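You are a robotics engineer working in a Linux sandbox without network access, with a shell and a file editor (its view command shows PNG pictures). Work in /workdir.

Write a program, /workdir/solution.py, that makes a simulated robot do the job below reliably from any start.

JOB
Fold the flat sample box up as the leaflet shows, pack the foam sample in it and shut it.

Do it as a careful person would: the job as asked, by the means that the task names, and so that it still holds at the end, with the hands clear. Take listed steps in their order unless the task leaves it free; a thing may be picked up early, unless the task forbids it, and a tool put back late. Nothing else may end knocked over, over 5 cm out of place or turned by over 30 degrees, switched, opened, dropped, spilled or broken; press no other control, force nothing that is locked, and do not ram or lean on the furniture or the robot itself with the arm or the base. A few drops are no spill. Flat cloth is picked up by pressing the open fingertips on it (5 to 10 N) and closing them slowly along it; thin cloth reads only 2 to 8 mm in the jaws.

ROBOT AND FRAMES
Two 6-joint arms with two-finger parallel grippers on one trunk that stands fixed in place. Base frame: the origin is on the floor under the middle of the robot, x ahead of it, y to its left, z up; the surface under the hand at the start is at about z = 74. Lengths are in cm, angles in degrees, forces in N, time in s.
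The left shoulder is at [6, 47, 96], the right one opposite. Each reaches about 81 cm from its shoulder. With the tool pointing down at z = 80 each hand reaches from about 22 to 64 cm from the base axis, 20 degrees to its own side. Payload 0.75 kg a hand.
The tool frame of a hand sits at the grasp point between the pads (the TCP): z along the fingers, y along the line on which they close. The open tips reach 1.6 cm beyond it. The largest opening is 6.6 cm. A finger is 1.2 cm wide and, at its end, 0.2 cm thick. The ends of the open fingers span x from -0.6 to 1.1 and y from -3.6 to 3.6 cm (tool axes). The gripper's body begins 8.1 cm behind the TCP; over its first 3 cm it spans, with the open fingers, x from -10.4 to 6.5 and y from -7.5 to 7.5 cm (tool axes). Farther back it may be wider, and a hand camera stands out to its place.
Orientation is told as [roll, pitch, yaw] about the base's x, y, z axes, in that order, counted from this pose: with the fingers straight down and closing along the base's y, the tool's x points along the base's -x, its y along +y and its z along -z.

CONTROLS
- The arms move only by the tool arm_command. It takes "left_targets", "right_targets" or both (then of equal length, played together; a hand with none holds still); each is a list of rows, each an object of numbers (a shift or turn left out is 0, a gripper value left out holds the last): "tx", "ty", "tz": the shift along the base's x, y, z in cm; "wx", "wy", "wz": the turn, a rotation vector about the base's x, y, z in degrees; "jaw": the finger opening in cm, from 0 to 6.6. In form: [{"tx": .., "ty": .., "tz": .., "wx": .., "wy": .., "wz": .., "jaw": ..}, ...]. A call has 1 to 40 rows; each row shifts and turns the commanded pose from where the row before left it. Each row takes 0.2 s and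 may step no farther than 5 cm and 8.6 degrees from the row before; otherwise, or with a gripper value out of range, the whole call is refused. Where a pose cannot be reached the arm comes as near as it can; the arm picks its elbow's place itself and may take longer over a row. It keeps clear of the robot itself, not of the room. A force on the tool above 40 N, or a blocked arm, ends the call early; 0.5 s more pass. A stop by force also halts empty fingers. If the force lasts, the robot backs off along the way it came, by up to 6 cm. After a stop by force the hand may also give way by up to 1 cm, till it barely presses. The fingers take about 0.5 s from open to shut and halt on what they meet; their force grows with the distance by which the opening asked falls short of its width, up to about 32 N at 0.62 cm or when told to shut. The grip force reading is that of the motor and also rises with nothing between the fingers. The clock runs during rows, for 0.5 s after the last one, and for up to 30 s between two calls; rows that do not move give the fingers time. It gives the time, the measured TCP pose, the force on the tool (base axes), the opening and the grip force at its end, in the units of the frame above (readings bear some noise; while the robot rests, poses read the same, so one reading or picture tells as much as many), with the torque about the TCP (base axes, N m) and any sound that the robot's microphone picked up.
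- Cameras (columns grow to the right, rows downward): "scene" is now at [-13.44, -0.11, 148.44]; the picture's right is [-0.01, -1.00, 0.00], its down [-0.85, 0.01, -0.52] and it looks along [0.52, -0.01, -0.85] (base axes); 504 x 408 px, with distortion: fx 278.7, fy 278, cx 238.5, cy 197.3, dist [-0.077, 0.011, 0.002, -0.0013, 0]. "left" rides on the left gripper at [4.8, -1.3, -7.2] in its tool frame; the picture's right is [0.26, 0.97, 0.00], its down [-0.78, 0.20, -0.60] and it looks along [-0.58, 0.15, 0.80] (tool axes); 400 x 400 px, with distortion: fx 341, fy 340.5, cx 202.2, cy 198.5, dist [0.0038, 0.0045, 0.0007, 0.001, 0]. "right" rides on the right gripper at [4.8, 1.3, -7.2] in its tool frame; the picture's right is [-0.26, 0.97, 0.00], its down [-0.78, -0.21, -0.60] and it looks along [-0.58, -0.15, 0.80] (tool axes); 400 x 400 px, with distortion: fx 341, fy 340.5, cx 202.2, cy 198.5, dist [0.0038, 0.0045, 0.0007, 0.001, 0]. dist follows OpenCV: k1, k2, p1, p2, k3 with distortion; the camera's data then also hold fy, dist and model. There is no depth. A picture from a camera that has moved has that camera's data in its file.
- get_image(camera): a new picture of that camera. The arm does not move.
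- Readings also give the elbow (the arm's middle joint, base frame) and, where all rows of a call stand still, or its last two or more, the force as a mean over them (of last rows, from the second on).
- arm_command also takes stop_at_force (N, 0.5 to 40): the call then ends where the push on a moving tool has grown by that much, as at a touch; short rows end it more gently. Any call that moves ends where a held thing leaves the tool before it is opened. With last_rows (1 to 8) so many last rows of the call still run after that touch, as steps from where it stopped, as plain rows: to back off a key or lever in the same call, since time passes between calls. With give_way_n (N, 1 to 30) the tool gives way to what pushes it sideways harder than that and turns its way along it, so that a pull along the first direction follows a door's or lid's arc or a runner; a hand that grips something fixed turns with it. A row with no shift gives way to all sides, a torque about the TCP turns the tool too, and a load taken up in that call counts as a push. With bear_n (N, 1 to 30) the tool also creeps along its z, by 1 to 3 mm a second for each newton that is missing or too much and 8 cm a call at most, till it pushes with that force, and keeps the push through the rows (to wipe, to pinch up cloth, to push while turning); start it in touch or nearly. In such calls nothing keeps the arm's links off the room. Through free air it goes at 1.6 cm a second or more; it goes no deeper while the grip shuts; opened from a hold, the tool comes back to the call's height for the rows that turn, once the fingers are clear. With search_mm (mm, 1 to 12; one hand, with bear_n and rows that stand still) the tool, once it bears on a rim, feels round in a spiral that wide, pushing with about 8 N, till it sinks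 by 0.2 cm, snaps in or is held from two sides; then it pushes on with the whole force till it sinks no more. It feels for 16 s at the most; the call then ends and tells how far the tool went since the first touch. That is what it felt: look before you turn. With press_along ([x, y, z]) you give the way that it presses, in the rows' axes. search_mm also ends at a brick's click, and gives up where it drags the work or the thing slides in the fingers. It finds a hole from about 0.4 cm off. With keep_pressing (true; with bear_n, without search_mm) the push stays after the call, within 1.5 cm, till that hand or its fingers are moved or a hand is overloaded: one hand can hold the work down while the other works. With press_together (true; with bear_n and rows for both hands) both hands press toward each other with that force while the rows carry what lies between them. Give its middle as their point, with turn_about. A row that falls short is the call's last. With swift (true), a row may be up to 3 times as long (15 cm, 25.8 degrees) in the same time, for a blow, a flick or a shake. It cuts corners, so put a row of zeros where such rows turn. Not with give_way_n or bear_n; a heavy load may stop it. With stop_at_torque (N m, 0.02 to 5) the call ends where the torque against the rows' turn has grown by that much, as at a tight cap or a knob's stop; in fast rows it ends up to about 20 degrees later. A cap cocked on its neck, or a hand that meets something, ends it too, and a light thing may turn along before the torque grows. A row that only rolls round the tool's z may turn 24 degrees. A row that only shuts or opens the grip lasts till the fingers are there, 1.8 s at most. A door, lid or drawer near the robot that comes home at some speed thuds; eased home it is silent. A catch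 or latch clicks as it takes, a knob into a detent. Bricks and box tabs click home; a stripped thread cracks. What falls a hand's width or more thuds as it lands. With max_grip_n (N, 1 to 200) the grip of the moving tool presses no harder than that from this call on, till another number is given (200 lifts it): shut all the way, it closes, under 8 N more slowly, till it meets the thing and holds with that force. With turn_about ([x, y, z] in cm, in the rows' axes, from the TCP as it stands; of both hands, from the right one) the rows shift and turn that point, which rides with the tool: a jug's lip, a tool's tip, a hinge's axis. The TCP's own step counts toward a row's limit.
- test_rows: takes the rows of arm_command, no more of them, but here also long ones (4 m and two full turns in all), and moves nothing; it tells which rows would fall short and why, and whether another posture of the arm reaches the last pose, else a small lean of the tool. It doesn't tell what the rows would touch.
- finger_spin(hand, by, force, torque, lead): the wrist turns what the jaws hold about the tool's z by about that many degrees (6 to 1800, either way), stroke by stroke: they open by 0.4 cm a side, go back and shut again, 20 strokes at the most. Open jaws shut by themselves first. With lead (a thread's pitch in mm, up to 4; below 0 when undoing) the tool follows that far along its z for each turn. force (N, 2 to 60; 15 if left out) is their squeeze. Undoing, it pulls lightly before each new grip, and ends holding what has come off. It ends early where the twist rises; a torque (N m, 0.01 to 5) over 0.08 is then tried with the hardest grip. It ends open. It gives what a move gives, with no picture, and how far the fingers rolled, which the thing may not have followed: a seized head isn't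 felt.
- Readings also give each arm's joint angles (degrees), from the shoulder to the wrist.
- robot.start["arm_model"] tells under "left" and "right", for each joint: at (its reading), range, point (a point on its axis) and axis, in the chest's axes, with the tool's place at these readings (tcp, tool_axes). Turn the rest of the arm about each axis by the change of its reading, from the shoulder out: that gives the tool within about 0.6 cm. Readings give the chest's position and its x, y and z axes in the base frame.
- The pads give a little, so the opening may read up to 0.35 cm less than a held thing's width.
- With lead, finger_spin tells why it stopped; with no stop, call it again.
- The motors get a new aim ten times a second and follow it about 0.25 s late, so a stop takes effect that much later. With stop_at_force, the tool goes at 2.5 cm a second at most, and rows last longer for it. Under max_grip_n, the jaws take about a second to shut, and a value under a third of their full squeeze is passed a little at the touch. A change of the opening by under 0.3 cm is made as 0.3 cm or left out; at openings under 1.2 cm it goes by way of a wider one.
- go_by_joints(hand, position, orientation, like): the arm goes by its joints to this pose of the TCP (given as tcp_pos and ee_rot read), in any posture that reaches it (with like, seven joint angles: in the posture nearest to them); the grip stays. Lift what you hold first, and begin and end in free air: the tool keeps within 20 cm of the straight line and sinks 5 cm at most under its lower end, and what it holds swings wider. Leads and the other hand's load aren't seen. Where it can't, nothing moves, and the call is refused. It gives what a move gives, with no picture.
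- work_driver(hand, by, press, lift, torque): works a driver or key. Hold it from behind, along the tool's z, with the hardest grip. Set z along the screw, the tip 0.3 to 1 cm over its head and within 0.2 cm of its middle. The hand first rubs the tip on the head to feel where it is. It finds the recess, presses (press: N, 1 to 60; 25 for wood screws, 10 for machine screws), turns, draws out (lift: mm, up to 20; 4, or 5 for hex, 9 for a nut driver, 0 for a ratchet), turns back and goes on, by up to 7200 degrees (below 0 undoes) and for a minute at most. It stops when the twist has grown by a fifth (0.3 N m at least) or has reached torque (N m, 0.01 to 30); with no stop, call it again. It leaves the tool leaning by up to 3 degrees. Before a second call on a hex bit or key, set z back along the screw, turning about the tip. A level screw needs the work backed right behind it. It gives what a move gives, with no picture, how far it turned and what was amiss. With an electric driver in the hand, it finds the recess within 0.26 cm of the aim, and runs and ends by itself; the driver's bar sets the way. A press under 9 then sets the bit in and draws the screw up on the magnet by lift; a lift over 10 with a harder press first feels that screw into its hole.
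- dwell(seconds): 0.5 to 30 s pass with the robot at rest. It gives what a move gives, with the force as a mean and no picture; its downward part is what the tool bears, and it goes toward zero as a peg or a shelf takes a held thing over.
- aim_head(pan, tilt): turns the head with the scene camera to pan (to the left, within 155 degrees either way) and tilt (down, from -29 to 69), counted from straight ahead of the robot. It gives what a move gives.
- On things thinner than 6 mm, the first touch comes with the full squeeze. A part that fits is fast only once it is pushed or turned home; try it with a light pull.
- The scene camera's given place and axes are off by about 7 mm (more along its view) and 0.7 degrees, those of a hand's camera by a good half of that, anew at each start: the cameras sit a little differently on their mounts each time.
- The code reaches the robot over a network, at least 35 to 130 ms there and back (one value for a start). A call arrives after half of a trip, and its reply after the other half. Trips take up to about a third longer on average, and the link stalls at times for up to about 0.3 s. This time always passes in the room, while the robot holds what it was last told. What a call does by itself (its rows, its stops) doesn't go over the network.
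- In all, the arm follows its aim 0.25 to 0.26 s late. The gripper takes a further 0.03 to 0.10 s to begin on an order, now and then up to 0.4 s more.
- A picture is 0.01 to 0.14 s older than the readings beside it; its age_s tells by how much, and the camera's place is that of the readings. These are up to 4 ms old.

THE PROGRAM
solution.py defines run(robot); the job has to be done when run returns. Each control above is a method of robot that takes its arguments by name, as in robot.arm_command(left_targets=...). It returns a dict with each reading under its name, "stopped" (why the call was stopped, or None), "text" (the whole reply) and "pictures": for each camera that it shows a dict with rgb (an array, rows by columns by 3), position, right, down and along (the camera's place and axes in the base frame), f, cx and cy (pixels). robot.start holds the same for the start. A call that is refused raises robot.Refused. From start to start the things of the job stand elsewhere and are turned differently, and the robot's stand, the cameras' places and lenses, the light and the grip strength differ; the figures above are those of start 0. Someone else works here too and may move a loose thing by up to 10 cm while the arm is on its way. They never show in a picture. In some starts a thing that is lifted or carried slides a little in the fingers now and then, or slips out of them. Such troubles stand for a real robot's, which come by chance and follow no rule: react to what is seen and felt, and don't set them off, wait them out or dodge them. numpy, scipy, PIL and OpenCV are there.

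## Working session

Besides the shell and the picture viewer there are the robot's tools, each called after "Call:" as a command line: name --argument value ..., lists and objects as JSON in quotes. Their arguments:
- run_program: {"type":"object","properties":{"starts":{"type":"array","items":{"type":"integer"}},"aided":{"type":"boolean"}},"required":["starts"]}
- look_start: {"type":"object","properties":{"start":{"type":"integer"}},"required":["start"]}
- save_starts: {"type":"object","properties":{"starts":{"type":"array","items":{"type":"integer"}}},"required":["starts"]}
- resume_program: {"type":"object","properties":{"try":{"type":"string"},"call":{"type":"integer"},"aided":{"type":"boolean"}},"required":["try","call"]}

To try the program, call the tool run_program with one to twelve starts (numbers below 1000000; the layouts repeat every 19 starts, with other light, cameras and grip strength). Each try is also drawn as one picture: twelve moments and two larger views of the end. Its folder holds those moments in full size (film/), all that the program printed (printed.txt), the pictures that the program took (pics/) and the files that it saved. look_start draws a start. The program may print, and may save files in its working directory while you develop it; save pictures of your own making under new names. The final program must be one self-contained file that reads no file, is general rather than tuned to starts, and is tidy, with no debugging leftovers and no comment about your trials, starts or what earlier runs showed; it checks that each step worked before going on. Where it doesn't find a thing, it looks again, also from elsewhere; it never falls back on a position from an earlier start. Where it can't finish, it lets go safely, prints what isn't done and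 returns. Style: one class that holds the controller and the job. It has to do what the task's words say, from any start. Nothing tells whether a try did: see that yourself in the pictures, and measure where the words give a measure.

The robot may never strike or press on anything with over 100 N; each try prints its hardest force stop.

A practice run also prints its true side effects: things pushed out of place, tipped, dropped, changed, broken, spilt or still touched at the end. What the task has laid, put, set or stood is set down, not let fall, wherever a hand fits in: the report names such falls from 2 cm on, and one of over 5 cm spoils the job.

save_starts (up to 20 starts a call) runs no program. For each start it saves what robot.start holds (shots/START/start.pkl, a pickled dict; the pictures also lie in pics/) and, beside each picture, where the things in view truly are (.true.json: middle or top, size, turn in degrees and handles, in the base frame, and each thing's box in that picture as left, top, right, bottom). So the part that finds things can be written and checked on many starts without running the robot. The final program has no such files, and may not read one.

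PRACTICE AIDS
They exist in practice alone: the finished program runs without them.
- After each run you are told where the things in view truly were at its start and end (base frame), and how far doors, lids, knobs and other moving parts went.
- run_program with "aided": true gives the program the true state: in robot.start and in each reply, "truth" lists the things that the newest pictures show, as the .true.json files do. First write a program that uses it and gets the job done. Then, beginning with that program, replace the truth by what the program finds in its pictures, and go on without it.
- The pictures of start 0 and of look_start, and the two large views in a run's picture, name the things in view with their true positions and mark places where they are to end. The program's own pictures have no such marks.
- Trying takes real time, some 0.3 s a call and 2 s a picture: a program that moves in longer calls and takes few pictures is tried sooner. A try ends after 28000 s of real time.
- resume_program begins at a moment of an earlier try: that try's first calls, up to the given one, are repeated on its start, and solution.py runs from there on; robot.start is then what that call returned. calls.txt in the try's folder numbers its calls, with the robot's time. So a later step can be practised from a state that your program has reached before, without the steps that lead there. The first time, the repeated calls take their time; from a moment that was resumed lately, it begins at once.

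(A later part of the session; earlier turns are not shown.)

```bash
cd /workdir && sed -n 1,330p src/d_hand.py
```

```text
    # ------------------------------------------------------------------ ways: lists of (pose, jaw) in the box's frame

    def crease(self, name, along, folds=None):
        """A frame on this panel's crease: x leads on from its parent, z is the way it folds."""
        parent, at, way, _ = PANELS[name]
        at = (at[0], along) if way[0] else (along, at[1])
        T = pose((*at, CARD / 2), (0, 0, np.degrees(np.arctan2(way[1], way[0]))))
        return self.panel_poses(np.eye(4), {**self.fold, **(folds or {})})[parent] @ T

    @staticmethod
    def stance(at, point, across, jaw=OPEN, finger=0):
        """(pose, jaw) with the tool pointing this way and its jaws closing along across.

        With finger 0 the spot midway between the fingertips is at the given place; with 1 or -1
        the inner edge of the fingertip on that side of across.
        """
        y = unit(across)
        z = unit(point - y * (y @ point))
        T = np.eye(4)
        T[:3, :3] = np.transpose([np.cross(y, z), y, z])
        T[:3, 3] = np.asarray(at, float) - T[:3, :3] @ (TIP + [0, finger * jaw / 2, 0])
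        return T, jaw

    def chisel(self, u, z, tilt=5, lean=0, jaw=OPEN):
        """In a crease's frame: the outer finger's tip at (u, z), its face sloping outward by tilt."""
        point = (-sin(tilt) * cos(lean), -sin(lean), -cos(tilt) * cos(lean))
        return self.stance((u, 0, z + 0.48 * abs(sin(lean))), point, (cos(tilt), 0, -sin(tilt)), jaw, 1)

    def holding_way(self, h, at, height=CARD, lean=32, yaw=0, jaw=OPEN):
        """Both fingertips come down on this spot, with the tool leaning to its own side."""
        point, turn = (0, -SIGN[h] * sin(lean), -cos(lean)), spin(2, yaw)
        jaw = 0.5 if height == CARD and len(self.standing_walls()) > 1 else jaw
        return [self.stance((*at, height + 0.48 * sin(lean) + z), turn @ point, turn[:, 0], jaw)
                for z in (max(8 - height, 4), 1, 0)]

    def pinching_way(self, wall, along, heights=(8, 2.3), jaw=4, lean=0):
        """The jaws come down astride a standing wall."""
        if wall == 'front':
            return [self.stance((along, -8.8, z), (sin(lean), 0, -cos(lean)), (0, -1, 0), jaw) for z in heights]
        x = PANELS[wall][1][0] * (1 + 0.24 * cos(self.fold[wall]))
        return [self.stance((x, along, z), (0, sin(lean), -cos(lean)), (1, 0, 0), jaw) for z in heights]

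    @staticmethod
    def tipped(wall, angle):
        """The box tipped up by this side wall, about the crease across from it."""
        x = PANELS[wall][1][0]
        return pose((-x, 0, 0), (0, -np.sign(x) * angle, 0)) @ pose((x, 0, 0))

    def tipping_way(self, wall, along, lean, angles, slant=0):
        """The jaws take a side wall, slanting it in by so much to gain room, and tip the floor up by it."""
        way = self.pinching_way(wall, along, jaw=4 + slant / 10, lean=lean)
        return (within(self.tipped(SIDES[wall == SIDES[0]], -slant), way)
                + [(self.tipped(wall, a) @ way[-1][0], 0) for a in angles])

    def prying_way(self, name, along, bite=1.5, tilt=6, yaw=0):
        """A fingertip comes down beside a flat side's edge, bears on it, takes it up in an arc and leaves it."""
        table = -CARD / 2
        spots = [(SIDE + 0.8, z) for z in (7, 0.6, table)]
        spots += [((SIDE - bite) * cos(a), table + SIDE * sin(a)) for a in (0, 10, 20, 30, 40)]
        spots.append((SIDE + 0.8, spots[-1][1]))
        T, jaw = self.chisel(0, 0, tilt)
        return within(self.crease(name, along), [(pose((u, 0, z), (0, 0, yaw)) @ T, jaw) for u, z in spots])

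    def sweeping_way(self, h, name, along, angles):
        """The outer finger's face takes a side by its edge through these angles, then its tip pushes it over."""
        lean, way = 20 * SIGN[h] * PANELS[name][2][0], []
        for a in angles:
            if a <= 90:
                u, z = SIDE * cos(a) - sin(5) - 0.3 * cos(a), max(SIDE * sin(a) - 1.1, 0.1)
            else:
                u, z = (SIDE - 1.1) * cos(a) + CARD / 2, (SIDE - 1.1) * sin(a) - cos(a) * CARD / 2
            way.append(self.chisel(u, z, 5 * np.clip((130 - a) / 40, 0, 1), lean * np.clip((a - 30) / 60, 0, 1)))
        return within(self.crease(name, along), way)

    def rolling_way(self, name, angles, jaw=0, depth=1.5, folds=None):
        """The jaws straddle the end of an ear or a wing and go round its crease with it.

        On a wing they slant away from the crease, to keep the inner finger off the lid.
        """
        parent, at, way, outline = PANELS[name]
        along, slant = (29.3, 20) if name in WINGS else (np.sign(at[0]) * 14.44, 0)
        inward = np.mean(outline, 0) - ((at[0], along) if way[0] else (along, at[1]))
        point = np.array([-sin(slant), np.sign(way[0] * inward[1] - way[1] * inward[0]) * cos(slant), 0])
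        frame = self.crease(name, along, folds if name in WINGS else {parent: 88})
        grip, _ = self.stance((3.5 + slant / 40, 0, 0) + depth * point, point, (0, 0, 1))
        return [(frame @ pose(turn=(0, -a, 0)) @ grip, jaw) for a in angles]

    @staticmethod
    def inner_spot(front, inner, reach):
        """In the front crease's frame: a spot on the inner wall's outer face, with the two walls folded so."""
        return (5.25 * heading(front) + 0.5 * heading(front + min(0.8 * inner, 95)) + reach * heading(front + inner)
                + CARD / 2 * heading(front + inner - 90))[::2]

    def lifting_way(self):
        """A finger slips under the inner wall of the tipped box, lifts the front wall by it and draws back."""
        spots = [(12, 5), (11.8, 0.65), (9.6, 0.65)]
        spots += [self.inner_spot(front, 8, 3.6) for front in (10, 25, 40, 55, 70, 88, 65, 40, 22)]
        return within(self.crease('front', LIFT), [self.chisel(*p, 50) for p in spots + [(17, 4)]])

    def tucking_way(self):
        """One finger backs the front wall while the other takes the inner wall over its top and down inside."""
        way = []
        for front, inner in ((26, 0), (48, 0), (70, 0), (88, 5), (90, 25), (90, 45), (88, 62), (85, 76), (83, 90),
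                             (84, 105), (85, 120), (86, 135), (87, 150)):
            spot = self.inner_spot(front, max(inner, min(self.fold['inner'], 105)), 4.2)
            u, z = spot - 3.5 * heading(front)[::2] - (CARD / 2, 0)
            tilt = np.clip(np.degrees(np.arctan2(z, -u)) if z > 0 else 0, 0, 55)
            jaw = min(np.hypot(u, max(z, 0)) + 0.3, 6.4, (spot[1] - 1) / max(sin(tilt), 0.01))
            way.append(self.chisel(*(spot + jaw * heading(-tilt)[::2]), tilt, 0, jaw))
        way.insert(0, (pose((4, 0, 0)) @ way[0][0], way[0][1]))
        return within(self.crease('front', PINCH), way) + self.pinching_way('front', PINCH, [1.1], 0)

    def latching_way(self, y=-8.65):
        """One fingertip of the left hand comes down on the top of the doubled wall, near its end."""
        point, across = np.array([sin(4), -sin(24), -cos(24)]), (cos(4), 0, sin(4))
        return [self.stance((-7.5, y, z), point, across, 3.5, 1) for z in (9, 6.6, 5.5)]

    def flap_way(self, states, jaw=0, reach=1.5):
        """The jaws on the lid's flap, for each of these folds of (back wall, lid, flap)."""
        return within(self.crease('back', 0), [
            self.stance(5.15 * heading(back) + 17.15 * heading(back + lid) + reach * heading(back + lid + flap),
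                        -heading(back + lid + flap), heading(back + lid + flap - 90), jaw)
            for back, lid, flap in states])

    def dressing_way(self):
        """The fingertips push each back ear in, lest the back wall jam on one that stands out."""
        spots = [(6, 12.5, 9), *((x, y, 3) for x in (6, -6) for y in (12, 7.8, 12)), (-6, 12.5, 9)]
        return [self.stance(at, (0, -sin(10), -cos(10)), (0, 1, 0), 0) for at in spots]

    def slipping_way(self):
        """A finger waits at the end of the flat lid's flap and goes under it; the jaws grip it."""
        way = within(self.crease('back', 0), [self.chisel(u, z, 50) for u, z in ((28, 5), (28, 0.65), (23.5, 0.65))])
        return way + self.flap_way([(5, 3, 32)], 3) + self.flap_way([(5, 3, 32)])

    def raising_way(self):
        """The jaws on the flap stand the back wall up, then bend the lid."""
        return self.flap_way([(30, 10, 10), (60, 10, 5), (80, 8, 2), (92, 3, 0),
                              (60, 30, 0), (40, 55, 0), (27, 73, -5)])

    def pushing_way(self, states):
        """The left fingertips behind the lid, for each (back wall, lid, reach along the lid or down the wall, gap)."""
        way = []
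        for back, lid, reach, gap in states:
            slope, side = back + lid * (reach > 0), np.interp(back + lid, (125, 150), (40, 55))
            gap += CARD / 2 + 0.48 * abs(cos(slope - side))
            way.append(self.stance(5.15 * heading(back) + reach * heading(slope) + gap * heading(slope - 90),
                                   -heading(side), (0, 1, 0), 3))
        return within(self.crease('back', 0), way)

    def standing_way(self, back, lid):
        """The left hand catches the lid from beneath, lifts it, slides down it and pushes the back wall upright."""
        catch = [(back, lid, 21, 0), (back, lid, 19.3, 3), (back, lid, 15.8, 1.8)]
        states = catch if back + lid < 75 else [(44, 36, 12, 2.5)]
        states += [(a / 2 + 2, a / 2 - 2, 15.3, 0) for a in (35, 50, 65, 80) if a > back + lid + 5]
        return self.pushing_way(states + [(44, 36, 8, 0), (46, 34, 1.5, 0)] + [(b, 34, -1.1, 0) for b in (58, 72, 86)])

    def tilting_way(self):
        """The left fingertips climb from the back wall onto the lid and tilt it, so that the wings go in."""
        return self.pushing_way([(87, 34, -1.1, 0), (87, 34, -0.3, 0), (89, 36, 0.8, 0.15), (90, 42, 2, 0),
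                                 (90, 50, 4, 0), (90, 56, 6, 0), (90, 63, 7, 0)])

    def cornering_way(self, states):
        """The right hand astride the edge between lid and flap, for each (lid, lean, jaw, gap).

        One fingertip lies on the lid; the other bends the flap in as the jaws close.
        """
        return within(self.crease('back', 0), [
            self.stance((0, 0, 5.15) + 14.15 * heading(90 + lid) + CARD / 2 * heading(lid) + gap * heading(75 + lean),
                        -heading(90 + lean), heading(lean), jaw, 1) for lid, lean, jaw, gap in states])

    def foam_way(self, heights, jaw=OPEN, lean=0):
        """In the foam's frame: the jaws across its width."""
        point = (sin(lean), 0, -cos(lean))
        return [self.stance((0, 0, z + 0.48 * abs(sin(lean))), point, (0, 1, 0), jaw) for z in heights]

    # ------------------------------------------------------------------ handling

    def placed(self, h, way, frame=None):
        """A way as one in the room, with the hand's fingers swapped if so chosen."""
        swap = pose((2 * TIP[0], 0, 0), (0, 0, 180)) if self.flip[h] else np.eye(4)
        return [((self.box if frame is None else frame) @ T @ swap, jaw) for T, jaw in way]

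    def joints(self, h, way, frame=None):
        return self.ik(h, [T for T, _ in self.placed(h, way, frame)])

    def scope(self, h, way, frame=None, other=None):
        """How much room this way leaves to the joints and round the arm."""
        q = self.joints(h, way, frame)
        leeway = self.leeway(h, q) / 3
        return min(leeway, self.room(h, q, max(jaw for _, jaw in way), other)) if leeway > 0 else leeway

    def merit(self, h, way, frame=None, then=(), other=None):
        """The scope of this way and then of the other hand's ways; this hand's better order of fingers is chosen."""
        merits, kept = [], self.flip[OTHER[h]]
        for self.flip[h] in (0, 1):
            merit = self.scope(h, way, frame, other)
            for theirs in then:
                if merit > max(merits, default=-np.inf):
                    merit = min(merit, self.merit(OTHER[h], theirs, frame, other=self.joints(h, way[-1:], frame)[0]))
            merits.append(merit)
        self.flip.update({h: int(np.argmax(merits)), OTHER[h]: kept})
        return max(merits)

    def approach(self, h, way, frame=None, then=()):
        """Travels to the start of a way."""
        if self.merit(h, way, frame, then) < 0:
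            raise Stuck(f'the {h} hand has no room')
        self.travel(h, self.joints(h, way[:1], frame)[0], way[0][1])

    def go(self, h, way, step=1.5, frame=None, **options):
        self.move(h, self.placed(h, way, frame), step, **options)

    def look(self, free=None, hand=None):
        """Looks where the box is and how the free folds (name: range) stand, and gives the scene view.

        A poor fit is tried again from other guesses.
        """
        free, box, fold, fits = free or {}, self.box, self.fold, []
        guesses = [{}] + [{name: low + f * (high - low) for name, (low, high) in free.items()}
                          for f in (0.2, 0.4, 0.7, 0.9) if free]
        for _ in range(2):
            views = [self.snap(camera) for camera in ('scene', hand) if camera]
            for guess in guesses:
                self.box, self.fold = box, {**fold, **guess}
                good, bad = self.track(views, free)
                if good > 60 and bad < 0.35 * good:
                    fits.append((good - 2 * bad - 15 * bool(guess), -len(fits), self.box, self.fold))
                    if bad < 0.12 * good:
                        break
            if fits:
                self.box, self.fold = max(fits)[2:]
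                return views[0]
        self.box, self.fold = box, fold
        raise Stuck('the box does not look as it should')

    def check_place(self, free=None):
        """Looks again whether the box still lies where it did."""
        before = place_of(self.box)
        self.look(free)
        if np.abs((place_of(self.box) - before) / (2.5, 2.5, 7)).max() > 1:
            raise Stuck('the box has moved')

    def lever(self, h, T):
        """The level line from a shoulder to this pose; the shorter it is, the harder the hand presses."""
        return T[:2, 3] - self.links[h][0][:2]

    def hold(self, h, way, then=(), push=1.4):
        """Holds the box down along a holding way."""
        self.approach(h, way, then=then)
        self.check_place()
        self.go(h, way[:2], 2.5)
        self.settle(h)
        self.pressing[h] = 0
        self.go(h, way[2:3], 0.6)
        self.pressing[h] = push * min(1, np.linalg.norm(self.lever(h, self.tool(h))) / 48)
        self.play(h, [(self.goal[h], self.jaw[h])])

    def pinch(self, h, way, then=()):
        """Takes hold of a wall along a pinching way."""
        self.approach(h, way, then=then)
        self.check_place()
        self.go(h, way[:2])
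        self.settle(h)
        self.go(h, [(way[1][0], 0)])

    def lift_off(self, h, by=7):
        """Lets go and draws the hand straight up."""
        self.pressing.pop(h, None)
        T, jaw = self.fk(h, self.goal[h]), self.jaw[h] or 3
        self.move(h, [(T, jaw), (pose((0, 0, by)) @ T, jaw)], 2.5, max_grip_n=200)

    def go_home(self, *hands):
        """Draws these hands, or both, back; one that is hemmed in waits for the other."""
        hands = hands or HANDS
        for i, h in enumerate(hands + hands[:-1]):
            try:
                if np.abs(self.goal[h] - self.home(h)).max() > 5:
                    self.travel(h, self.home(h))
            except Stuck:
                if i >= len(hands) - 1:
                    raise

    def pry(self, h, name, along):
        """Lifts a side that lies on the table by pressing a fingertip on its edge, until it stays ajar."""
        start = self.box[:2, 3]
        for bite, tilt, yaw, aside in ((1.5, 6, 22, 0), (1.5, 5, -22, 0.7), (1.7, 8, 22, -0.7), (1.2, 5, -22, 0)) * 2:
            ways = (self.prying_way(name, along + aside, bite, tilt, y) for y in (yaw, -yaw))
            way = next((way for way in ways if self.scope(h, way[1:]) > 1.5), self.prying_way(name, along, bite))
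            self.go(h, way[1:2])
            self.settle(h)
            self.pressing[h] = 0.4
            self.go(h, way[2:4], 0.5)
            self.pressing[h] = 0
            way = within(pose((0, 0, -self.miss(h)[2] - 0.15)), way)
            self.go(h, way[3:4])
            del self.pressing[h]
            self.go(h, way[4:-1], 1)
            self.go(h, way[-1:])
            self.fold[name] = AJAR
            self.look({name: (0, 40)}, h)
            if self.fold[name] >= AJAR:
                return
            if np.linalg.norm(self.box[:2, 3] - start) > 1.5:
                break
        raise Stuck(f'the {name} does not come up')

    def roll(self, h, name, over, seconds):
        """Bends an ear or a wing over so far that it springs back to stand square; a wing with the lid held high."""
        start, away = self.fold[name], -7 if name in WINGS else -3
        way = self.rolling_way(name, np.linspace(start, over, 16), folds=AIRY)
        leave = self.rolling_way(name, [90], 2.7, away, AIRY)
        self.approach(h, self.rolling_way(name, [start], 3.5, away) + way[::3] + way[10:11] + leave)
        self.go(h, self.rolling_way(name, [start], 3.5))
        self.settle(h)
        self.go(h, self.rolling_way(name, [start]))
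        if name in WINGS:
            lifts = [{k: self.fold[k] + f * (AIRY[k] - self.fold[k]) for k in AIRY} for f in (0.3, 0.6)]
            way = [self.rolling_way(name, [start], folds=folds)[0] for folds in lifts] + way
            self.fold.update(AIRY)
        self.go(h, way)
        self.dwell(seconds)
        self.fold[name] = 0.55 * over
        self.bends[name] += 1
        self.go(h, self.rolling_way(name, np.linspace(over, 90, 7)) + self.rolling_way(name, [90], 2.7) + leave)

    # ------------------------------------------------------------------ making room

    def shape(self, folds=None, tipped=np.eye(4)):
        """Points on the card in the box's frame, as it is or with these folds or tipped."""
```

```bash
cd /workdir && sed -n 330,600p src/d_hand.py
```

```text
        """Points on the card in the box's frame, as it is or with these folds or tipped."""
        return self.edge_points(tipped, {**self.fold, **(folds or {})})[0][::3]

    def rate(self, place, tasks, shape):
        """How much room the box's shape and these tasks (hand, way, the other hand's ways) have at this place."""
        box = level(place)
        points = carry(box, shape)
        raised = (points[:, 2] > TABLE + 1.8) & (points[:, 2] < PLATFORM[1] + 1)
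        bearing = rectangle(15, 17) if min(self.fold[name] for name in EARS) > 70 else rectangle(8, 8)
        worst = min(self.leaflet_gap(points).min() + 1, (points[raised, 0] - PLATFORM[0]).min(initial=99) + 1,
                    self.on_table(carry(box, np.c_[bearing, [0] * 4])).min() + 1, AMPLE)
        for h, way, then in tasks:
            worst = min(worst, self.merit(h, way, box, then, other=False))
        return worst

    def shun(self, place):
        """How much less this place is liked for what went wrong near it."""
        return sum(max(0, 1 - apart(place, other) / 6) for other in self.mishaps)

    def best_place(self, tasks, seed, shape, turning=True):
        """The place near this seed that suits the tasks best, and its rating."""
        free = 3 if turning else 2

        def score(x):
            place = np.r_[x, seed[free:]]
            return self.rate(place, tasks, shape) - self.shun(place) - 0.015 * apart(place, BENCH)

        value, x = climb(score, seed[:free], (2.5, 5, 8)[:free], 3)
        return np.r_[x, seed[free:]], value

    def better_place(self, options, shape, rating):
        """The key of an option and a place, not just here, at which it has more room than this; or None."""
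        here, turning, starts, choice = place_of(self.box), bool(self.standing_walls()), [], None
        for seed in [here, *itertools.product((30, 35, 40), (-15, -7, 0, 9), (0, 15, 35) if turning else here[2:])]:
            starts += sorted((self.rate(seed, tasks, shape), key, tuple(seed)) for key, tasks in options.items())[-3:]
        for i, (_, key, seed) in enumerate(sorted(starts, reverse=True)[:30]):
            if i >= 4 and rating > ENOUGH - 0.2 or i >= 14 and rating > 1:
                break
            place, value = self.best_place(options[key], seed, shape, turning)
            if value > rating and apart(place, here) > 1.2:
                rating, choice = value, (key, place)
        return choice

    def arrange(self, options, *swept):
        """Brings the box where one of these options (key: tasks) and the shapes that it sweeps have room.

        Clears the foam out of the way and gives that option's key.
        """
        for _ in range(9):
            here, shape = place_of(self.box), np.concatenate([self.shape(), *swept])
            ratings = {key: self.rate(here, tasks, shape) for key, tasks in options.items()}
            key, place = max(ratings, key=ratings.get), here
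            rating = ratings[key] - self.shun(here)
            if rating < ENOUGH:
                key, place = self.better_place(options, shape, rating + 0.4) or (key, here)
            if self.foam_in_way(place, options[key]):
                if not self.park_foam(self.zone(place, options[key]), self.later_zone()):
                    self.mishaps.append(place)
            elif place is not here:
                self.drag(place)
            elif ratings[key] > 0.3:
                return key
            else:
                self.mishaps.append(here)
        raise Stuck('there is no room to work')

    def standing_walls(self):
        return [wall for wall in ('far side', 'near side', 'front') if self.fold[wall] > 72]

    def grazes(self, T):
        """Whether the gripper's body comes near the card at this pose in the box's frame, either way round."""
        body = np.r_[BODY, BODY * (-1, 1, 1, 1)]
        return (np.linalg.norm(carry(T, body[:, None, :3]) - self.shape(), axis=-1) - body[:, 3:]).min() < 1.5

    def plan_drag(self, place):
        """The best (grip, way, shift) to slide the box to or toward this place, or None.

        It is taken by a wall that stands or, if it need not turn, by pressing on its floor.
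        """
        here, back, walls = place_of(self.box), inverse(self.box), self.standing_walls()
        grips = {(h, wall, along, lean): self.pinching_way(wall, along, lean=lean)
                 for h, wall, along, lean in itertools.product(HANDS, walls, (0, 5, -5), (0, 20, -20, 35, -35))}
        grips = {key: way for key, way in grips.items() if not self.grazes(way[-1][0])}
        spots = (4, 0) if walls else (4, 11, 0, -6, -11)
        for h, y, lean, yaw in itertools.product(HANDS, spots, (30, 12, -15), (0, -35, 35)):
            grips[h, 'floor', y, lean, yaw] = self.holding_way(h, (0, y * SIGN[h]), CARD, lean, yaw)
        best, plan = -np.inf, None
        for slide, turn in ((1, 1), (0.6, 1), (0.3, 1), (0, 1), (0.6, 0.6), (0.3, 0.3), (1, 0), (0.6, 0), (0.3, 0)):
            step = (place - here) * (slide, slide, turn)
            gain = 1 - np.linalg.norm(here + step - place) / np.linalg.norm(here - place)
            stations = [back @ level(here + f * step) for f in (0.25, 0.5, 0.75, 1)]
            room = min(self.rate(here + f * step, [], self.shape()) + 1 for f in (0.5, 1))
            for key, way in grips.items():
                h, pinched = key[0], key[1] in walls
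                if gain < 0.02 or pinched != (turn > 0):
                    continue
                worth = gain - 1.5 * self.bad_grips.count(key)
                if not pinched:
                    # Fingertips that press dig in unless they trail, the more so as they go away from their shoulder.
                    T = self.box @ way[-1][0]
                    worth -= 3 * max(0, unit(step[:2]) @ (T[:2, 2] + 0.4 * unit(self.lever(h, T))))
                    worth -= 0.1 * max(0, 44 - np.linalg.norm(self.lever(h, T)))
                if worth + 2.2 > best:
                    pull = [(B @ way[-1][0], 0 if pinched else way[-1][1]) for B in stations]
                    way = way + pull + within(stations[-1], way[:1])
                    if (merit := self.merit(h, way)) > 0.2 and min(merit, room, 2.2) + worth > best:
                        best, plan = min(merit, room, 2.2) + worth, (key, way, stations[-1])
        return plan

    def drag(self, place):
        """Slides the box to or toward this place; where no hand reaches it for that, nearer to the robot first."""
        plan = self.plan_drag(place) or self.plan_drag(place_of(self.box) - (5, 2, 0))
        if plan is None:
            self.mishaps.append(place)
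            raise Stuck('the box cannot be moved')
        key, way, shift = plan
        h, start, aim = key[0], self.box, self.box @ shift
        if key[1] == 'floor':
            self.hold(h, way, push=0.8)
        else:
            self.pinch(h, way)
        self.bad_grips.append(key)
        self.go(h, way[-5:-1], 1)
        self.move(h, [(pose(self.miss(h) * (1, 1, 0)) @ self.fk(h, self.goal[h]), self.jaw[h])])
        self.box = aim
        self.lift_off(h)
        self.go_home()
        self.take_stock()
        if np.linalg.norm((self.box - aim)[:2, 3]) < 1 + np.linalg.norm((start - aim)[:2, 3]) / 2:
            self.bad_grips.pop()

    def zone(self, place, tasks):
        """Discs (x, y, radius) that the box sweeps on its way to this place and the hands in these tasks."""
        here, shape = place_of(self.box), self.shape()
        discs = [np.c_[carry(level(here + f * (place - here)), shape)[:, :2], np.zeros(len(shape))]
                 for f in np.linspace(0, 1, 7)]
        for h, way, then in tasks:
            for hand, each in [(h, way)] + [(OTHER[h], theirs) for theirs in then]:
                self.merit(hand, each, level(place), other=False)
                centres, radii = self.balls(hand, self.joints(hand, each, level(place)), OPEN)
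                radii = np.broadcast_to(radii, centres.shape[:2])
                low = centres[..., 2] - radii < TABLE + FOAM[2] + 1
                discs.append(np.c_[centres[low][:, :2], radii[low]])
        return np.concatenate(discs)

    @staticmethod
    def foam_gap(foam, discs):
        local = (discs[:, :2] - foam[:2, 3]) @ foam[:2, :2]
        return (np.linalg.norm(np.maximum(np.abs(local) - np.divide(FOAM[:2], 2), 0), axis=1) - discs[:, 2]).min()

    def foam_in_way(self, place, tasks):
        return self.foam is not None and not self.packed and self.foam_gap(self.foam, self.zone(place, tasks)) < 1

    def later_zone(self):
        """The zone that the front wall will take up where it is best folded."""
        tasks = self.front_tasks()
        return self.zone(self.best_place(tasks, BENCH + (2, 0, 5), self.shape())[0], tasks)

    def park_foam(self, zone, later):
        """Sets the foam down out of this zone, if it can also out of a later one and within easy reach.

        Tells whether there was such a spot.
        """
        corners, spots = np.c_[rectangle(FOAM[0], FOAM[1] + 3), [0] * 4], []
        for place in itertools.product(range(26, 66, 3), range(-50, 20, 3), range(0, 360, 45)):
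            foam = level(place)
            room = min(self.on_table(carry(foam, corners)).min() + 2, self.leaflet_gap(carry(foam, corners)).min())
            if room > 2 and (gap := self.foam_gap(foam, zone)) > 1.8:
                room = min(room, gap, self.foam_gap(foam, later), 7)
                spots.append((room - 0.02 * np.linalg.norm(foam[:3] - self.foam[:3]), place))
        targets = [level(place) for _, place in sorted(spots, reverse=True)]
        handy = (T for T in targets[:300] if self.merit('right', self.foam_way((8, 0.6)), T) > 3)
        if targets:
            self.carry_foam(itertools.chain(itertools.islice(handy, 30), targets), 0)
        return bool(targets)

    def carrying_way(self, start, target, turn, lean):
        """In the room: the foam goes over the box from one pose to the other, turning by so much."""
        points, change = self.edge_points(self.box, self.fold)[0], np.r_[(target - start)[:2, 3], turn]
        stations = place_of(start) + np.linspace(0, 1, 9)[:, None] * change
        near = np.linalg.norm(points[:, None, :2] - stations[:, :2], axis=-1).min(1) < 8
        over = self.foam_way([points[near, 2].max(initial=TABLE) - TABLE + 2.1], 0, lean)
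        return [within(level(station), over)[0] for station in stations]

    def plan_carry(self, targets):
        """(pose, hand, lean, turn) for the first of these poses that is easy to bring the foam to, or the best."""
        grips = [(h, lean) for lean in (0, 20, -20, 35, -35) for h in HANDS[::-1]
                 if self.merit(h, self.foam_way((8, 0.6), lean=lean), self.foam) > 0.8]
        best, plan = 0.8, None
        for target in itertools.islice(targets, 60):
            short = place_of(inverse(self.foam) @ target)[2]
            for (h, lean), turn in itertools.product(grips, (short, short - 360 * np.sign(short))):
                down = self.foam_way((8, 0.6), lean=lean)
                way = within(self.foam, down) + self.carrying_way(self.foam, target, turn, lean) + within(target, down)
                if (merit := self.merit(h, way, np.eye(4))) > best:
                    best, plan, flip = merit, (target, h, lean, turn), self.flip[h]
                if best > ENOUGH:
                    return plan
        if plan is None:
            raise Stuck('no hand can carry the foam')
        self.flip[plan[1]] = flip
        return plan

    def carry_foam(self, targets, floor):
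        """Picks the foam up and sets it down, at this height, at one of these poses."""
        target, h, lean, turn = self.plan_carry(targets)

        def reach(frame, height, jaw, step=1.5, **options):
            self.go(h, self.foam_way([height], jaw, lean), step, frame, **options)

        self.travel(h, self.joints(h, self.foam_way([8], OPEN, lean), self.foam)[0], OPEN)
        if not self.foam_stayed():
            raise Stuck('the foam has moved')
        for height in (8, 6, 10):
            if height != 8:
                reach(self.foam, height, OPEN)
            if (seen := self.fit_foam(self.snap(h), self.foam)) is not None:
                break
        else:
            raise Stuck('the foam is not where it was')
        start = seen @ pose(turn=(0, 0, 180 * ((inverse(self.foam) @ seen)[0, 0] < 0)))
        way = self.carrying_way(start, target, turn + place_of(inverse(start) @ self.foam)[2], lean)
        reach(start, 4.2, OPEN)
        self.settle(h)
        reach(start, 0.6, OPEN, 1)
        reach(start, 0.6, 0, max_grip_n=4)
        self.dwell(2.5)
        if self.reading[f'{h}_opening'] < 1.5:
            raise Stuck('the jaws missed the foam')
        self.foam = None
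        self.carrying.add(h)
        self.go(h, way[:1], 1.5, np.eye(4))
        if self.reading[f'{h}_opening'] < 1.5:
            raise Stuck('the foam has slipped from the jaws')
        self.go(h, way[1:], 2.5, np.eye(4))
        reach(target, 0.6 + floor, 0)
        self.settle(h)
        self.carrying.clear()
        reach(target, 0.6 + floor, OPEN, max_grip_n=200)
        reach(target, 9, OPEN)
        self.foam = target
        self.go_home()
        self.take_stock()

    def foam_stayed(self):
        """Looks whether the foam is still there; a hand that hides it leaves the answer to its own camera."""
        seen = self.find_foam(self.snap('scene'))
        return seen is None or np.linalg.norm((seen - self.foam)[:3, 3]) < 2
```

```bash
cd /workdir && cat src/e_job.py src/z_run.py
```

```text
    # ------------------------------------------------------------------ the job

    def search(self, find):
        """Gives what a finder makes of the scene view, with the head turned elsewhere if need be."""
        for pan, tilt in ((0, 56), (0, 56), (-25, 56), (25, 56), (0, 42)):
            self.aim_head(pan, tilt)
            found = find(self.snap('scene'))
            if found is not None:
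                break
        self.aim_head(0, 56)
        return found

    def aim_head(self, pan, tilt):
        if self.head != (pan, tilt):
            self.head = pan, tilt
            self.note(self.robot.aim_head(pan=pan, tilt=tilt))

    def take_stock(self, free=None):
        """Looks, with the hands out of the way, at the foam and at the box with these or the last free folds."""
        self.free = free or self.free
        self.foam = self.find_foam(self.look(self.free))
        if self.foam is None and not self.packed:
            self.foam = self.search(self.find_foam)

    def get_ready(self):
        """Finds everything and learns, from the flat card, how the hands and cameras truly stand."""
        for h in HANDS:
            self.play(h, [(p, OPEN) for p in self.sweep([self.goal[h], self.home(h)])])
        self.box = None
        self.box = self.search(self.find_box)
        if self.box is None:
            raise Stuck('the flat box is not to be seen')
        view, place = self.snap('scene'), 1 + max((s[1] for s in self.sightings), default=0)
        if not self.add_sighting(view, place):
            raise Stuck('the flat box is not seen well')
        self.calibrate()
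        for h in HANDS:
            if sum(s[0]['name'] == h for s in self.sightings) >= 5:
                continue
            self.table, self.leaflet = self.find_table(view)
            self.take_stock()
            known = len(self.sightings)
            self.survey(h, place, 7)
            self.go_home()
            self.refine([view], {}, 0.7, [])
            before = place_of(self.box)
            self.look()
            if np.abs((place_of(self.box) - before) / (0.4, 0.4, 1.5)).max() > 1:
                del self.sightings[known:]
                raise Stuck('the box has moved')
            if len(self.sightings) < known + 3:
                raise Stuck(f'the {h} hand does not see the box well')
        self.table, self.leaflet = self.find_table(view)

    def raise_sides(self):
        far, near = SIDES
        for _ in range(7):
            self.take_stock()
            if self.fold[far] < 78:
                self.raise_side(far)
            elif self.fold[near] < AJAR:
                self.crack_near_side()
            elif self.fold[near] < 78:
                self.raise_side(near)
            else:
                return
        raise Stuck('the sides do not stay up')

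    def crack_near_side(self):
        """One hand pins the near side while the other tips the floor up, so that the side stays ajar."""
        options = {}
        for inward, slant, h, along, lean in itertools.product((0, 12), (0, 14), HANDS, (4, 0), (0, 20)):
            way = self.tipping_way('far side', SIGN[h] * along, -SIGN[h] * lean, (14, 28, 42), slant)
            spot = pose((-12.6, -SIGN[h] * 3, 0), (0, inward, 0))
            pin = within(spot, self.holding_way(OTHER[h], (0, 0), CARD, 20, 0, 1.3))
            options[h, along, lean, slant, inward] = [(OTHER[h], pin, [way])]
        (other, pin, (way,)), = options[self.arrange(options, self.shape(tipped=self.tipped('far side', 42)))]
        h = OTHER[other]
        self.hold(other, pin, [way])
        self.pinch(h, way)
        self.free.update({'near side': (0, 110), 'near wing': (0, 40)})
        self.go(h, way[2:], 1)
        self.dwell(3)
        self.go(h, way[3:1:-1], 1)
        self.lift_off(other)
        self.go(h, [(way[1][0], 0)], 1)
        self.fold.update({'near side': 15, 'near wing': 10})
        self.go(h, way[1::-1])
        self.go_home()

    def raise_side(self, name):
        """Bends a side over so far that it springs back to stand square."""
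        options, over = {}, 155 + 3 * min(self.bends[name], 2)
        for h, along, spot in itertools.product(HANDS, (4.5, 0), (5, 12)):
            along *= SIGN[h]
            way = self.prying_way(name, along)[::2] + self.sweeping_way(h, name, along, (60, 90, 125, over))
            options[h, along, spot] = [(OTHER[h], self.holding_way(OTHER[h], (0, -SIGN[h] * spot)), [way])]
        key = h, along, _ = self.arrange(options, self.shape({name: 25}))
        (other, hold, (way,)), = options[key]
        self.hold(other, hold, [way], 2.2)
        self.approach(h, way)
        self.look()
        self.free[name] = (0, 110)
        if self.fold[name] < AJAR:
            self.pry(h, name, along)
        start = self.fold[name]
        self.go(h, within(self.crease(name, along), [self.chisel(SIDE + 0.8, max(0.1, SIDE * sin(start) - 1.1))]))
        self.pressing[h] = 0
        self.go(h, self.sweeping_way(h, name, along, [*np.linspace(start, 90, 6), 110, 130, 145, over]), 0.8)
        self.dwell(6)
        del self.pressing[h]
        self.fold[name] = 86
        self.bends[name] += 1
        self.free.update({ear: (-50, 10) for ear in EARS if PANELS[ear][0] == name})
        back = self.sweeping_way(h, name, along, (135, 110, 80, 60))
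        self.go(h, back + [(pose((0, 0, 4.5)) @ back[-1][0], OPEN)])
        self.lift_off(other)
        self.go_home(h, other)

    def ear_task(self, name, spot):
        holder, start = 'right' if 'back' in name else 'left', self.fold[name]
        way = self.rolling_way(name, [start], 3.5, -3) + self.rolling_way(name, np.linspace(start, 160, 6))
        return holder, self.holding_way(holder, (0, SIGN[holder] * spot)), [way]

    def fold_ears(self):
        free = {name: (-50, 110) for name in EARS}
        for _ in range(8):
            self.take_stock(free)
            left = [name for name in EARS if self.fold[name] < 70]
            if not left:
                return
            options = {(name, spot): [self.ear_task(name, spot)] for name in left for spot in (2, 0)}
            name, spot = self.arrange(options)
            holder, hold, _ = self.ear_task(name, spot)
            pair = [name]
            for twin in left:
                tasks = options[twin, spot]
                if twin != name and tasks[0][0] == holder and not self.foam_in_way(place_of(self.box), tasks):
                    if self.merit(holder, hold, then=tasks[0][2] + options[name, spot][0][2], other=False) > 1.5:
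                        pair.append(twin)
            self.hold(holder, hold, [options[name, spot][0][2][0] for name in pair])
            for name in pair:
                self.look()
                self.roll(OTHER[holder], name, 158 + 3 * min(self.bends[name], 2), 2)
            self.go_home(OTHER[holder])
            self.lift_off(holder)
            self.go_home()
        raise Stuck('the ears do not stay in')

    def front_tasks(self):
        tuck = self.tucking_way()
        return [('left', self.tipping_way('near side', 2, -15, (12, 0)), [self.lifting_way()[::2] + tuck[::2]]),
                ('right', tuck[::4], [self.latching_way()])]

    def fold_front(self):
        self.take_stock({'front': (0, 100), 'inner': (0, 130)})
        if self.fold['front'] < 75:
            self.clicks = 0
            self.raise_front()
            self.tuck_inner_wall()
            self.latch()
        elif self.clicks < 2:
            task = 'right', self.pinching_way('front', PINCH, (8, 1.1), 3), [self.latching_way()]
            self.arrange({'latch': [task]})
            self.pinch(*task)
            self.latch()
        self.go_home()
        self.look({'front': (30, 100), 'inner': (0, 100)})
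        if self.fold['front'] < 75:
            self.fold.update(top=0, inner=110)
        if self.fold['front'] < 75 or self.clicks < 2:
            raise Stuck('the tabs did not click home')
        self.fold.update(dict.fromkeys(('front', 'top', 'inner', *SIDES, *EARS[2:]), 90))

    def raise_front(self):
        """The left hand tips the box to let the right one under the front wall, then holds it while that is bent up."""
        tasks = self.front_tasks()
        self.arrange({'front': tasks})
        self.pinch(*tasks[0])
        self.look()
        way, (tipped, down) = self.lifting_way(), tasks[0][1][2:]
        flat = self.fold['front'] < 25
        self.approach('right', (way if flat else way[-1:]) + self.tucking_way(), then=[self.latching_way()])
        if flat:
            self.go('right', way[1:2])
            self.settle('right')
            self.go('left', [tipped])
            self.go('right', way[2:3], 0.7)
            self.go('left', [down], 1)
        self.pressing['left'] = 1
        self.go('left', [down])
        if flat:
            self.go('right', way[3:-4], 1)
            self.dwell(1.5)
            self.go('right', way[-4:])
            self.fold.update(front=48)
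            self.look(self.free)
            if self.fold['front'] < 25:
                raise Stuck('the front wall did not come up')

    def tuck_inner_wall(self):
        way = self.tucking_way()
        self.go('right', way[:1])
        self.go('right', way[1:10], 0.7)
        self.fold.update(front=51, inner=100)
        self.pressing['right'] = 0
        for step in way[10:-1]:
            self.go('right', [step], 0.7, max_grip_n=7)
        self.go('right', way[-1:], 0.5, max_grip_n=200)
        for _ in range(12):
            if self.reading['right_opening'] > 0.8:
                self.dwell(2)
        if not 0.4 < self.reading['right_opening'] < 0.8:
            raise Stuck('the inner wall did not go down')
        self.lift_off('left')

    def latch(self):
        """The left hand presses on the wall's top, with the right hand's jaws loosely round it, till the tabs click."""
        held, y = self.box, -8.65
        self.fold.update(front=90, top=90, inner=90)
        self.look()
        self.approach('left', self.latching_way())
        for nudge in (0.3, 0.2, 0.2, 0.2):
            way = self.latching_way(y)
            self.go('left', way[1:2])
            self.settle('left')
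            for self.pressing['left'] in (0.5, 2.5, 3.5):
                self.go('left', way[2:], 0.5)
                _, aside, sunk = self.miss('left') @ self.box[:3, :3]
                if sunk < 0.6 and self.pressing['left'] > 1 and not self.jaw['right']:
                    self.go('right', self.pinching_way('front', PINCH, [1.1], 1.5), frame=held)
                if sunk > 0.6 or self.clicks >= 2:
                    break
            del self.pressing['left']
            if self.clicks >= 2:
                break
            # Back from the side on which the fingertip slipped off; else nearer to the inner wall.
            y += nudge * (np.sign(aside) if sunk > 0.6 else 1)
        self.go('left', way[:1])
        self.go_home('left')
        self.go('right', self.pinching_way('front', PINCH, [1.1, 8], 3), frame=held)

    def lid_way(self, name):
        """The left hand's way to bend the back wall, a wing or the flap."""
        if name in WINGS:
            return [self.rolling_way(name, [0], 3.5, -7, AIRY) + self.rolling_way(name, range(0, 171, 34), folds=AIRY)
                    + self.rolling_way(name, [130, 90], 2.7, -7, AIRY)]
        if name == 'flap':
            return [self.flap_way([(35, 32, 0)], 4, 7) + self.flap_way([(20, 2, a) for a in (0, 60, 124)], 0, 2.2)]
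        return [self.dressing_way(), self.slipping_way() + self.raising_way()]

    def lid_work(self):
        """The panels of the lid's end that are still to be bent, in their order."""
        # The scene camera makes the near wing look a little farther in than it is, and the far one less.
        left = [name for name, skew in zip(WINGS, (2.5, -2.5)) if self.fold[name] + skew < 86 - 2 * self.bends[name]]
        if left and (self.fold['back'] < 15 or self.fold['back'] + self.fold['lid'] < 35):
            left.insert(0, 'back')
        return left + ['flap'] * int(self.fold['flap'] < 52)

    def prepare_lid(self):
        """Bends the back wall up, then the lid's wings and its flap in, while the right hand holds the front wall."""
        free = {'back': (0, 70), 'lid': (-15, 60), **{name: (0, 110) for name in WINGS}}
        self.take_stock({**free, 'flap': (-50, 100)} if self.bends['flap'] else free)
        grip = self.pinching_way('front', 0, (8, GRIP))
        for _ in range(14):
            left, holding = self.lid_work(), self.jaw['right'] == 0
            if holding and (not left or min(self.merit('left', way) for way in self.lid_way(left[0])) < 1.5):
                self.go_home('left')
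                self.lift_off('right')
                self.go_home()
                self.take_stock()
                continue
            if not left:
                return
            if not holding:
                tasks = [('right', grip, [way for name in left for way in self.lid_way(name)])]
                low = self.shape({'back': {'back': 10, 'lid': 0}, 'flap': {'back': 20, 'lid': 2}}.get(left[0], AIRY))
                if self.best_place(tasks, BENCH, low)[1] < ENOUGH - 0.2:
                    tasks = [('right', grip, self.lid_way(left[0]))]
                self.arrange({'lid': tasks}, low)
                self.pinch(*tasks[0])
            if left[0] == 'back':
                self.raise_back()
            elif left[0] == 'flap':
                self.bend_flap()
            else:
                self.roll('left', left[0], 163 + 3 * min(self.bends[left[0]], 2), 4)
            self.look(self.free)
        raise Stuck('the wings and the flap do not stay in')

    def raise_back(self):
        """The left hand takes the lid up by its flap; while that lies flat, the right tips the tray to let it under."""
        way = self.raising_way()
        if self.fold['back'] < 15:
            self.approach('left', self.dressing_way())
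            self.go('left', self.dressing_way()[1:], 2)
        if self.fold['back'] + self.fold['lid'] > 14:
            self.take_flap(way, 1.5)
        else:
            under, grip = self.slipping_way(), self.pinching_way('front', 0, [GRIP], 0)
            self.approach('left', under + way)
            self.go('left', under[1:2])
            self.settle('left')
            self.go('right', within(pose((0, -9.1, 0), (15, 0, 0)) @ pose((0, 9.1, 0)), grip))
            self.go('left', under[2:3])
            self.go('right', grip)
            self.go('left', under[3:4])
            self.go('left', under[4:])
        self.go('left', way[:-3])
        self.dwell(2)
        self.go('left', way[-3:])
        self.dwell(3)
        self.fold.update(back=30, lid=33, flap=-2)
        rest = [(36, 36, 0)]
        self.go('left', self.flap_way(rest) + self.flap_way(rest, 4) + self.flap_way(rest, 4, 7))

    def take_flap(self, then, reach):
        """The left hand grips the flap of the raised lid, ready to go on along this way."""
        back, lid, flap = (self.fold[name] for name in ('back', 'lid', 'flap'))
        now = [(back, lid, max(flap, 30 - back - lid))]
        self.approach('left', self.flap_way(now, 4, 7) + self.flap_way(now, 0, reach) + then)
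        self.go('left', self.flap_way(now, 4, reach))
        self.settle('left')
        self.go('left', self.flap_way(now, 0, reach))

    def bend_flap(self):
        """The left hand draws the lid down by its flap, which it can then roll over."""
        back, lid, flap = (self.fold[name] for name in ('back', 'lid', 'flap'))
        turn = [((back + 20) / 2, (lid + 2) / 2, flap)] + [(20, 2, a) for a in (10, 40, 70, 100, 124) if a > flap]
        self.free['flap'] = (-50, 100)
        self.bends['flap'] += 1
        self.take_flap(self.flap_way(turn, 0, 2.2), 2.2)
        self.go('left', self.flap_way(turn, 0, 2.2))
        self.dwell(2)
        self.fold.update(back=24, lid=12, flap=67)
        end = [(24, 12, 70)]
        leave = self.flap_way(end, 3, 2.2) + self.flap_way(end, 3, 7)
        self.go('left', self.flap_way([(22, 6, 100)] + end, 0, 2.2) + leave)

    def foam_is_in(self):
        """Whether the foam lies on the floor, clear of where the wings and the flap come down."""
        corners = np.c_[rectangle(*FOAM[:2]), [0] * 4]
        return self.foam is not None and (np.abs(carry(inverse(self.box) @ self.foam, corners))[:, :2] < (8.3, 6)).all()

    def pack_foam(self):
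        self.take_stock({'back': (0, 70), 'lid': (-15, 60)})
        if self.foam is None:
            raise Stuck('the foam is not to be seen')
        if not self.foam_is_in():
            down = self.foam_way((8, 0.6))
            if self.merit('right', down, self.foam) < 2.2:
                self.park_foam(*[self.zone(place_of(self.box), [])] * 2)
            self.arrange({lean: [('right', self.foam_way((8, 0.6), lean=lean), [])] for lean in (0, 20, -20)})
            self.carry_foam([self.box @ pose((0, 0.3, 0), (0, 0, yaw)) for yaw in (0, 180, 90, 270)], CARD)
        if not self.foam_is_in():
            raise Stuck('the foam does not lie in the box')
        self.packed = True

    def lid_slope(self):
        """Looks how far the lid has gone over, from 0 to 180; it cannot be shut while the foam shows."""
        if self.find_foam(self.look(LID)) is not None and self.fold['back'] + self.fold['lid'] > 160:
            self.fold.update(back=44, lid=32)
            self.look(LID)
        return self.fold['back'] + self.fold['lid']

    def shut_lid(self):
        self.foam = None
        press = self.cornering_way([(83, 14, OPEN, 4), (83, 14, OPEN, 0), (91.5, 20, OPEN, 0)])
        if self.lid_slope() < 168:
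            corner = self.cornering_way([(62, 13, 5.7, 4), (67, 38, 3.5, 0), (77, 48, 3.5, 0)]) + press
            self.put_wings_in(corner)
            self.tuck_flap(corner)
        else:
            self.arrange({'press': [('right', press, [])]})
            self.approach('right', press)
        self.pressing['right'] = 0
        self.go('right', press[1:], 0.6)
        self.dwell(5)
        self.fold.update(back=88, lid=92, flap=88)
        self.lift_off('right')
        self.go_home()
        if self.lid_slope() < 175 or self.fold['back'] < 80:
            raise Stuck('the lid does not stay shut')

    def put_wings_in(self, corner):
        """With the right hand holding the tray, the left stands the back wall up and tilts the lid."""
        hold, tilt = self.holding_way('right', (0, -8.2), 5.2, 57), self.tilting_way()
        stand = self.standing_way(self.fold['back'], self.fold['lid'])
        tasks = [('right', hold, [stand + tilt]), ('left', stand + tilt, [corner[:2]]), ('right', corner, [])]
        self.arrange({'shut': tasks})
        self.hold(*tasks[0], 2.3)
        self.approach('left', stand + tilt, then=[corner[:2]])
        self.go('left', stand[1:])
        self.fold.update(back=85, lid=max(self.fold['lid'], 32))
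        self.check_place(LID)
        self.go('left', tilt, 0.7)
        self.fold.update(back=90, lid=60)
        self.check_place(LID)
        if self.fold['back'] < 80 or self.fold['lid'] < 50:
            raise Stuck('the wings do not go in')
        del self.pressing['right']
        self.go('right', [(pose((0, -back, up)) @ hold[-1][0], OPEN) for back, up in ((0.3, 0.5), (4, 0.8), (8, 4))])

    def tuck_flap(self, corner):
        """The right hand takes the lid over and steers the flap in, while the left is a stop behind the back wall."""
        self.approach('right', corner[:2])
        self.go('right', self.cornering_way([(62, 13, 5.7, 0), (64, 13, 5.7, 0)]), 0.8)
        self.go('left', self.pushing_way([(90, 58, 6, 1), (85, 34, 1, 1.2), (80, 34, -1.2, 0.8), (90, 34, -1.2, 0)]), 1)
        self.go('right', self.cornering_way([(65.5, 24, 4.5, 0), (67, 38, 3.5, 0)]), 0.8)
        self.go('right', self.cornering_way([(77, 48, 3.5, 0)]), 0.6)
        self.go('right', self.cornering_way([(82, 22, 3.5, 0)]), 0.6)
        self.go('right', self.cornering_way([(83, 10, 4.5, 0), (83, 14, OPEN, 0)]), 0.8)
        self.fold.update(back=88, lid=84, flap=92)
        if self.lid_slope() < 168:
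            raise Stuck('the flap did not go in')
        self.go('left', self.pushing_way([(90, 34, -1.2, 5)]))

    def let_go(self):
        """Opens both hands and draws them back, each first along its own fingers."""
        self.carrying.clear()
        for h in sorted(HANDS, key=lambda h: h in self.pressing):
            self.pressing.pop(h, None)
            for rise in (0, 3):
                try:
                    T, jaw = self.tool(h), self.jaw[h] if self.jaw[h] and self.jaw[h] > 1.4 else OPEN
                    if T[2, 3] < TABLE + 25:
                        back = pose((0, 0, 1.5 + rise)) @ T @ pose((0, 0, rise - 6))
                        self.move(h, [(T, jaw), (back, jaw)], max_grip_n=200)
                    self.go_home(h)
                    break
                except Stuck:
                    continue

    def run(self):
        steps = [('finding the things', self.get_ready), ('raising the sides', self.raise_sides),
                 ('folding the ears in', self.fold_ears), ('folding the front wall', self.fold_front),
                 ('bending the back wall, wings and flap', self.prepare_lid), ('packing the foam', self.pack_foam),
                 ('shutting the lid', self.shut_lid)]
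        for i, (name, step) in enumerate(steps):
            self.mishaps = []
            for _ in range(6):
                try:
                    step()
                    break
                except (Stuck, ValueError, cv2.error) as trouble:
                    print(f'While {name}: {trouble}.')
                    self.mishaps += [] if self.box is None else [place_of(self.box)]
                    self.let_go()
            else:
                print('Not done: ' + ', '.join(name for name, _ in steps[i:]) + '.')
                return
        print('The box is folded, packed and shut.')


def run(robot):
    BoxPacker(robot).run()
```

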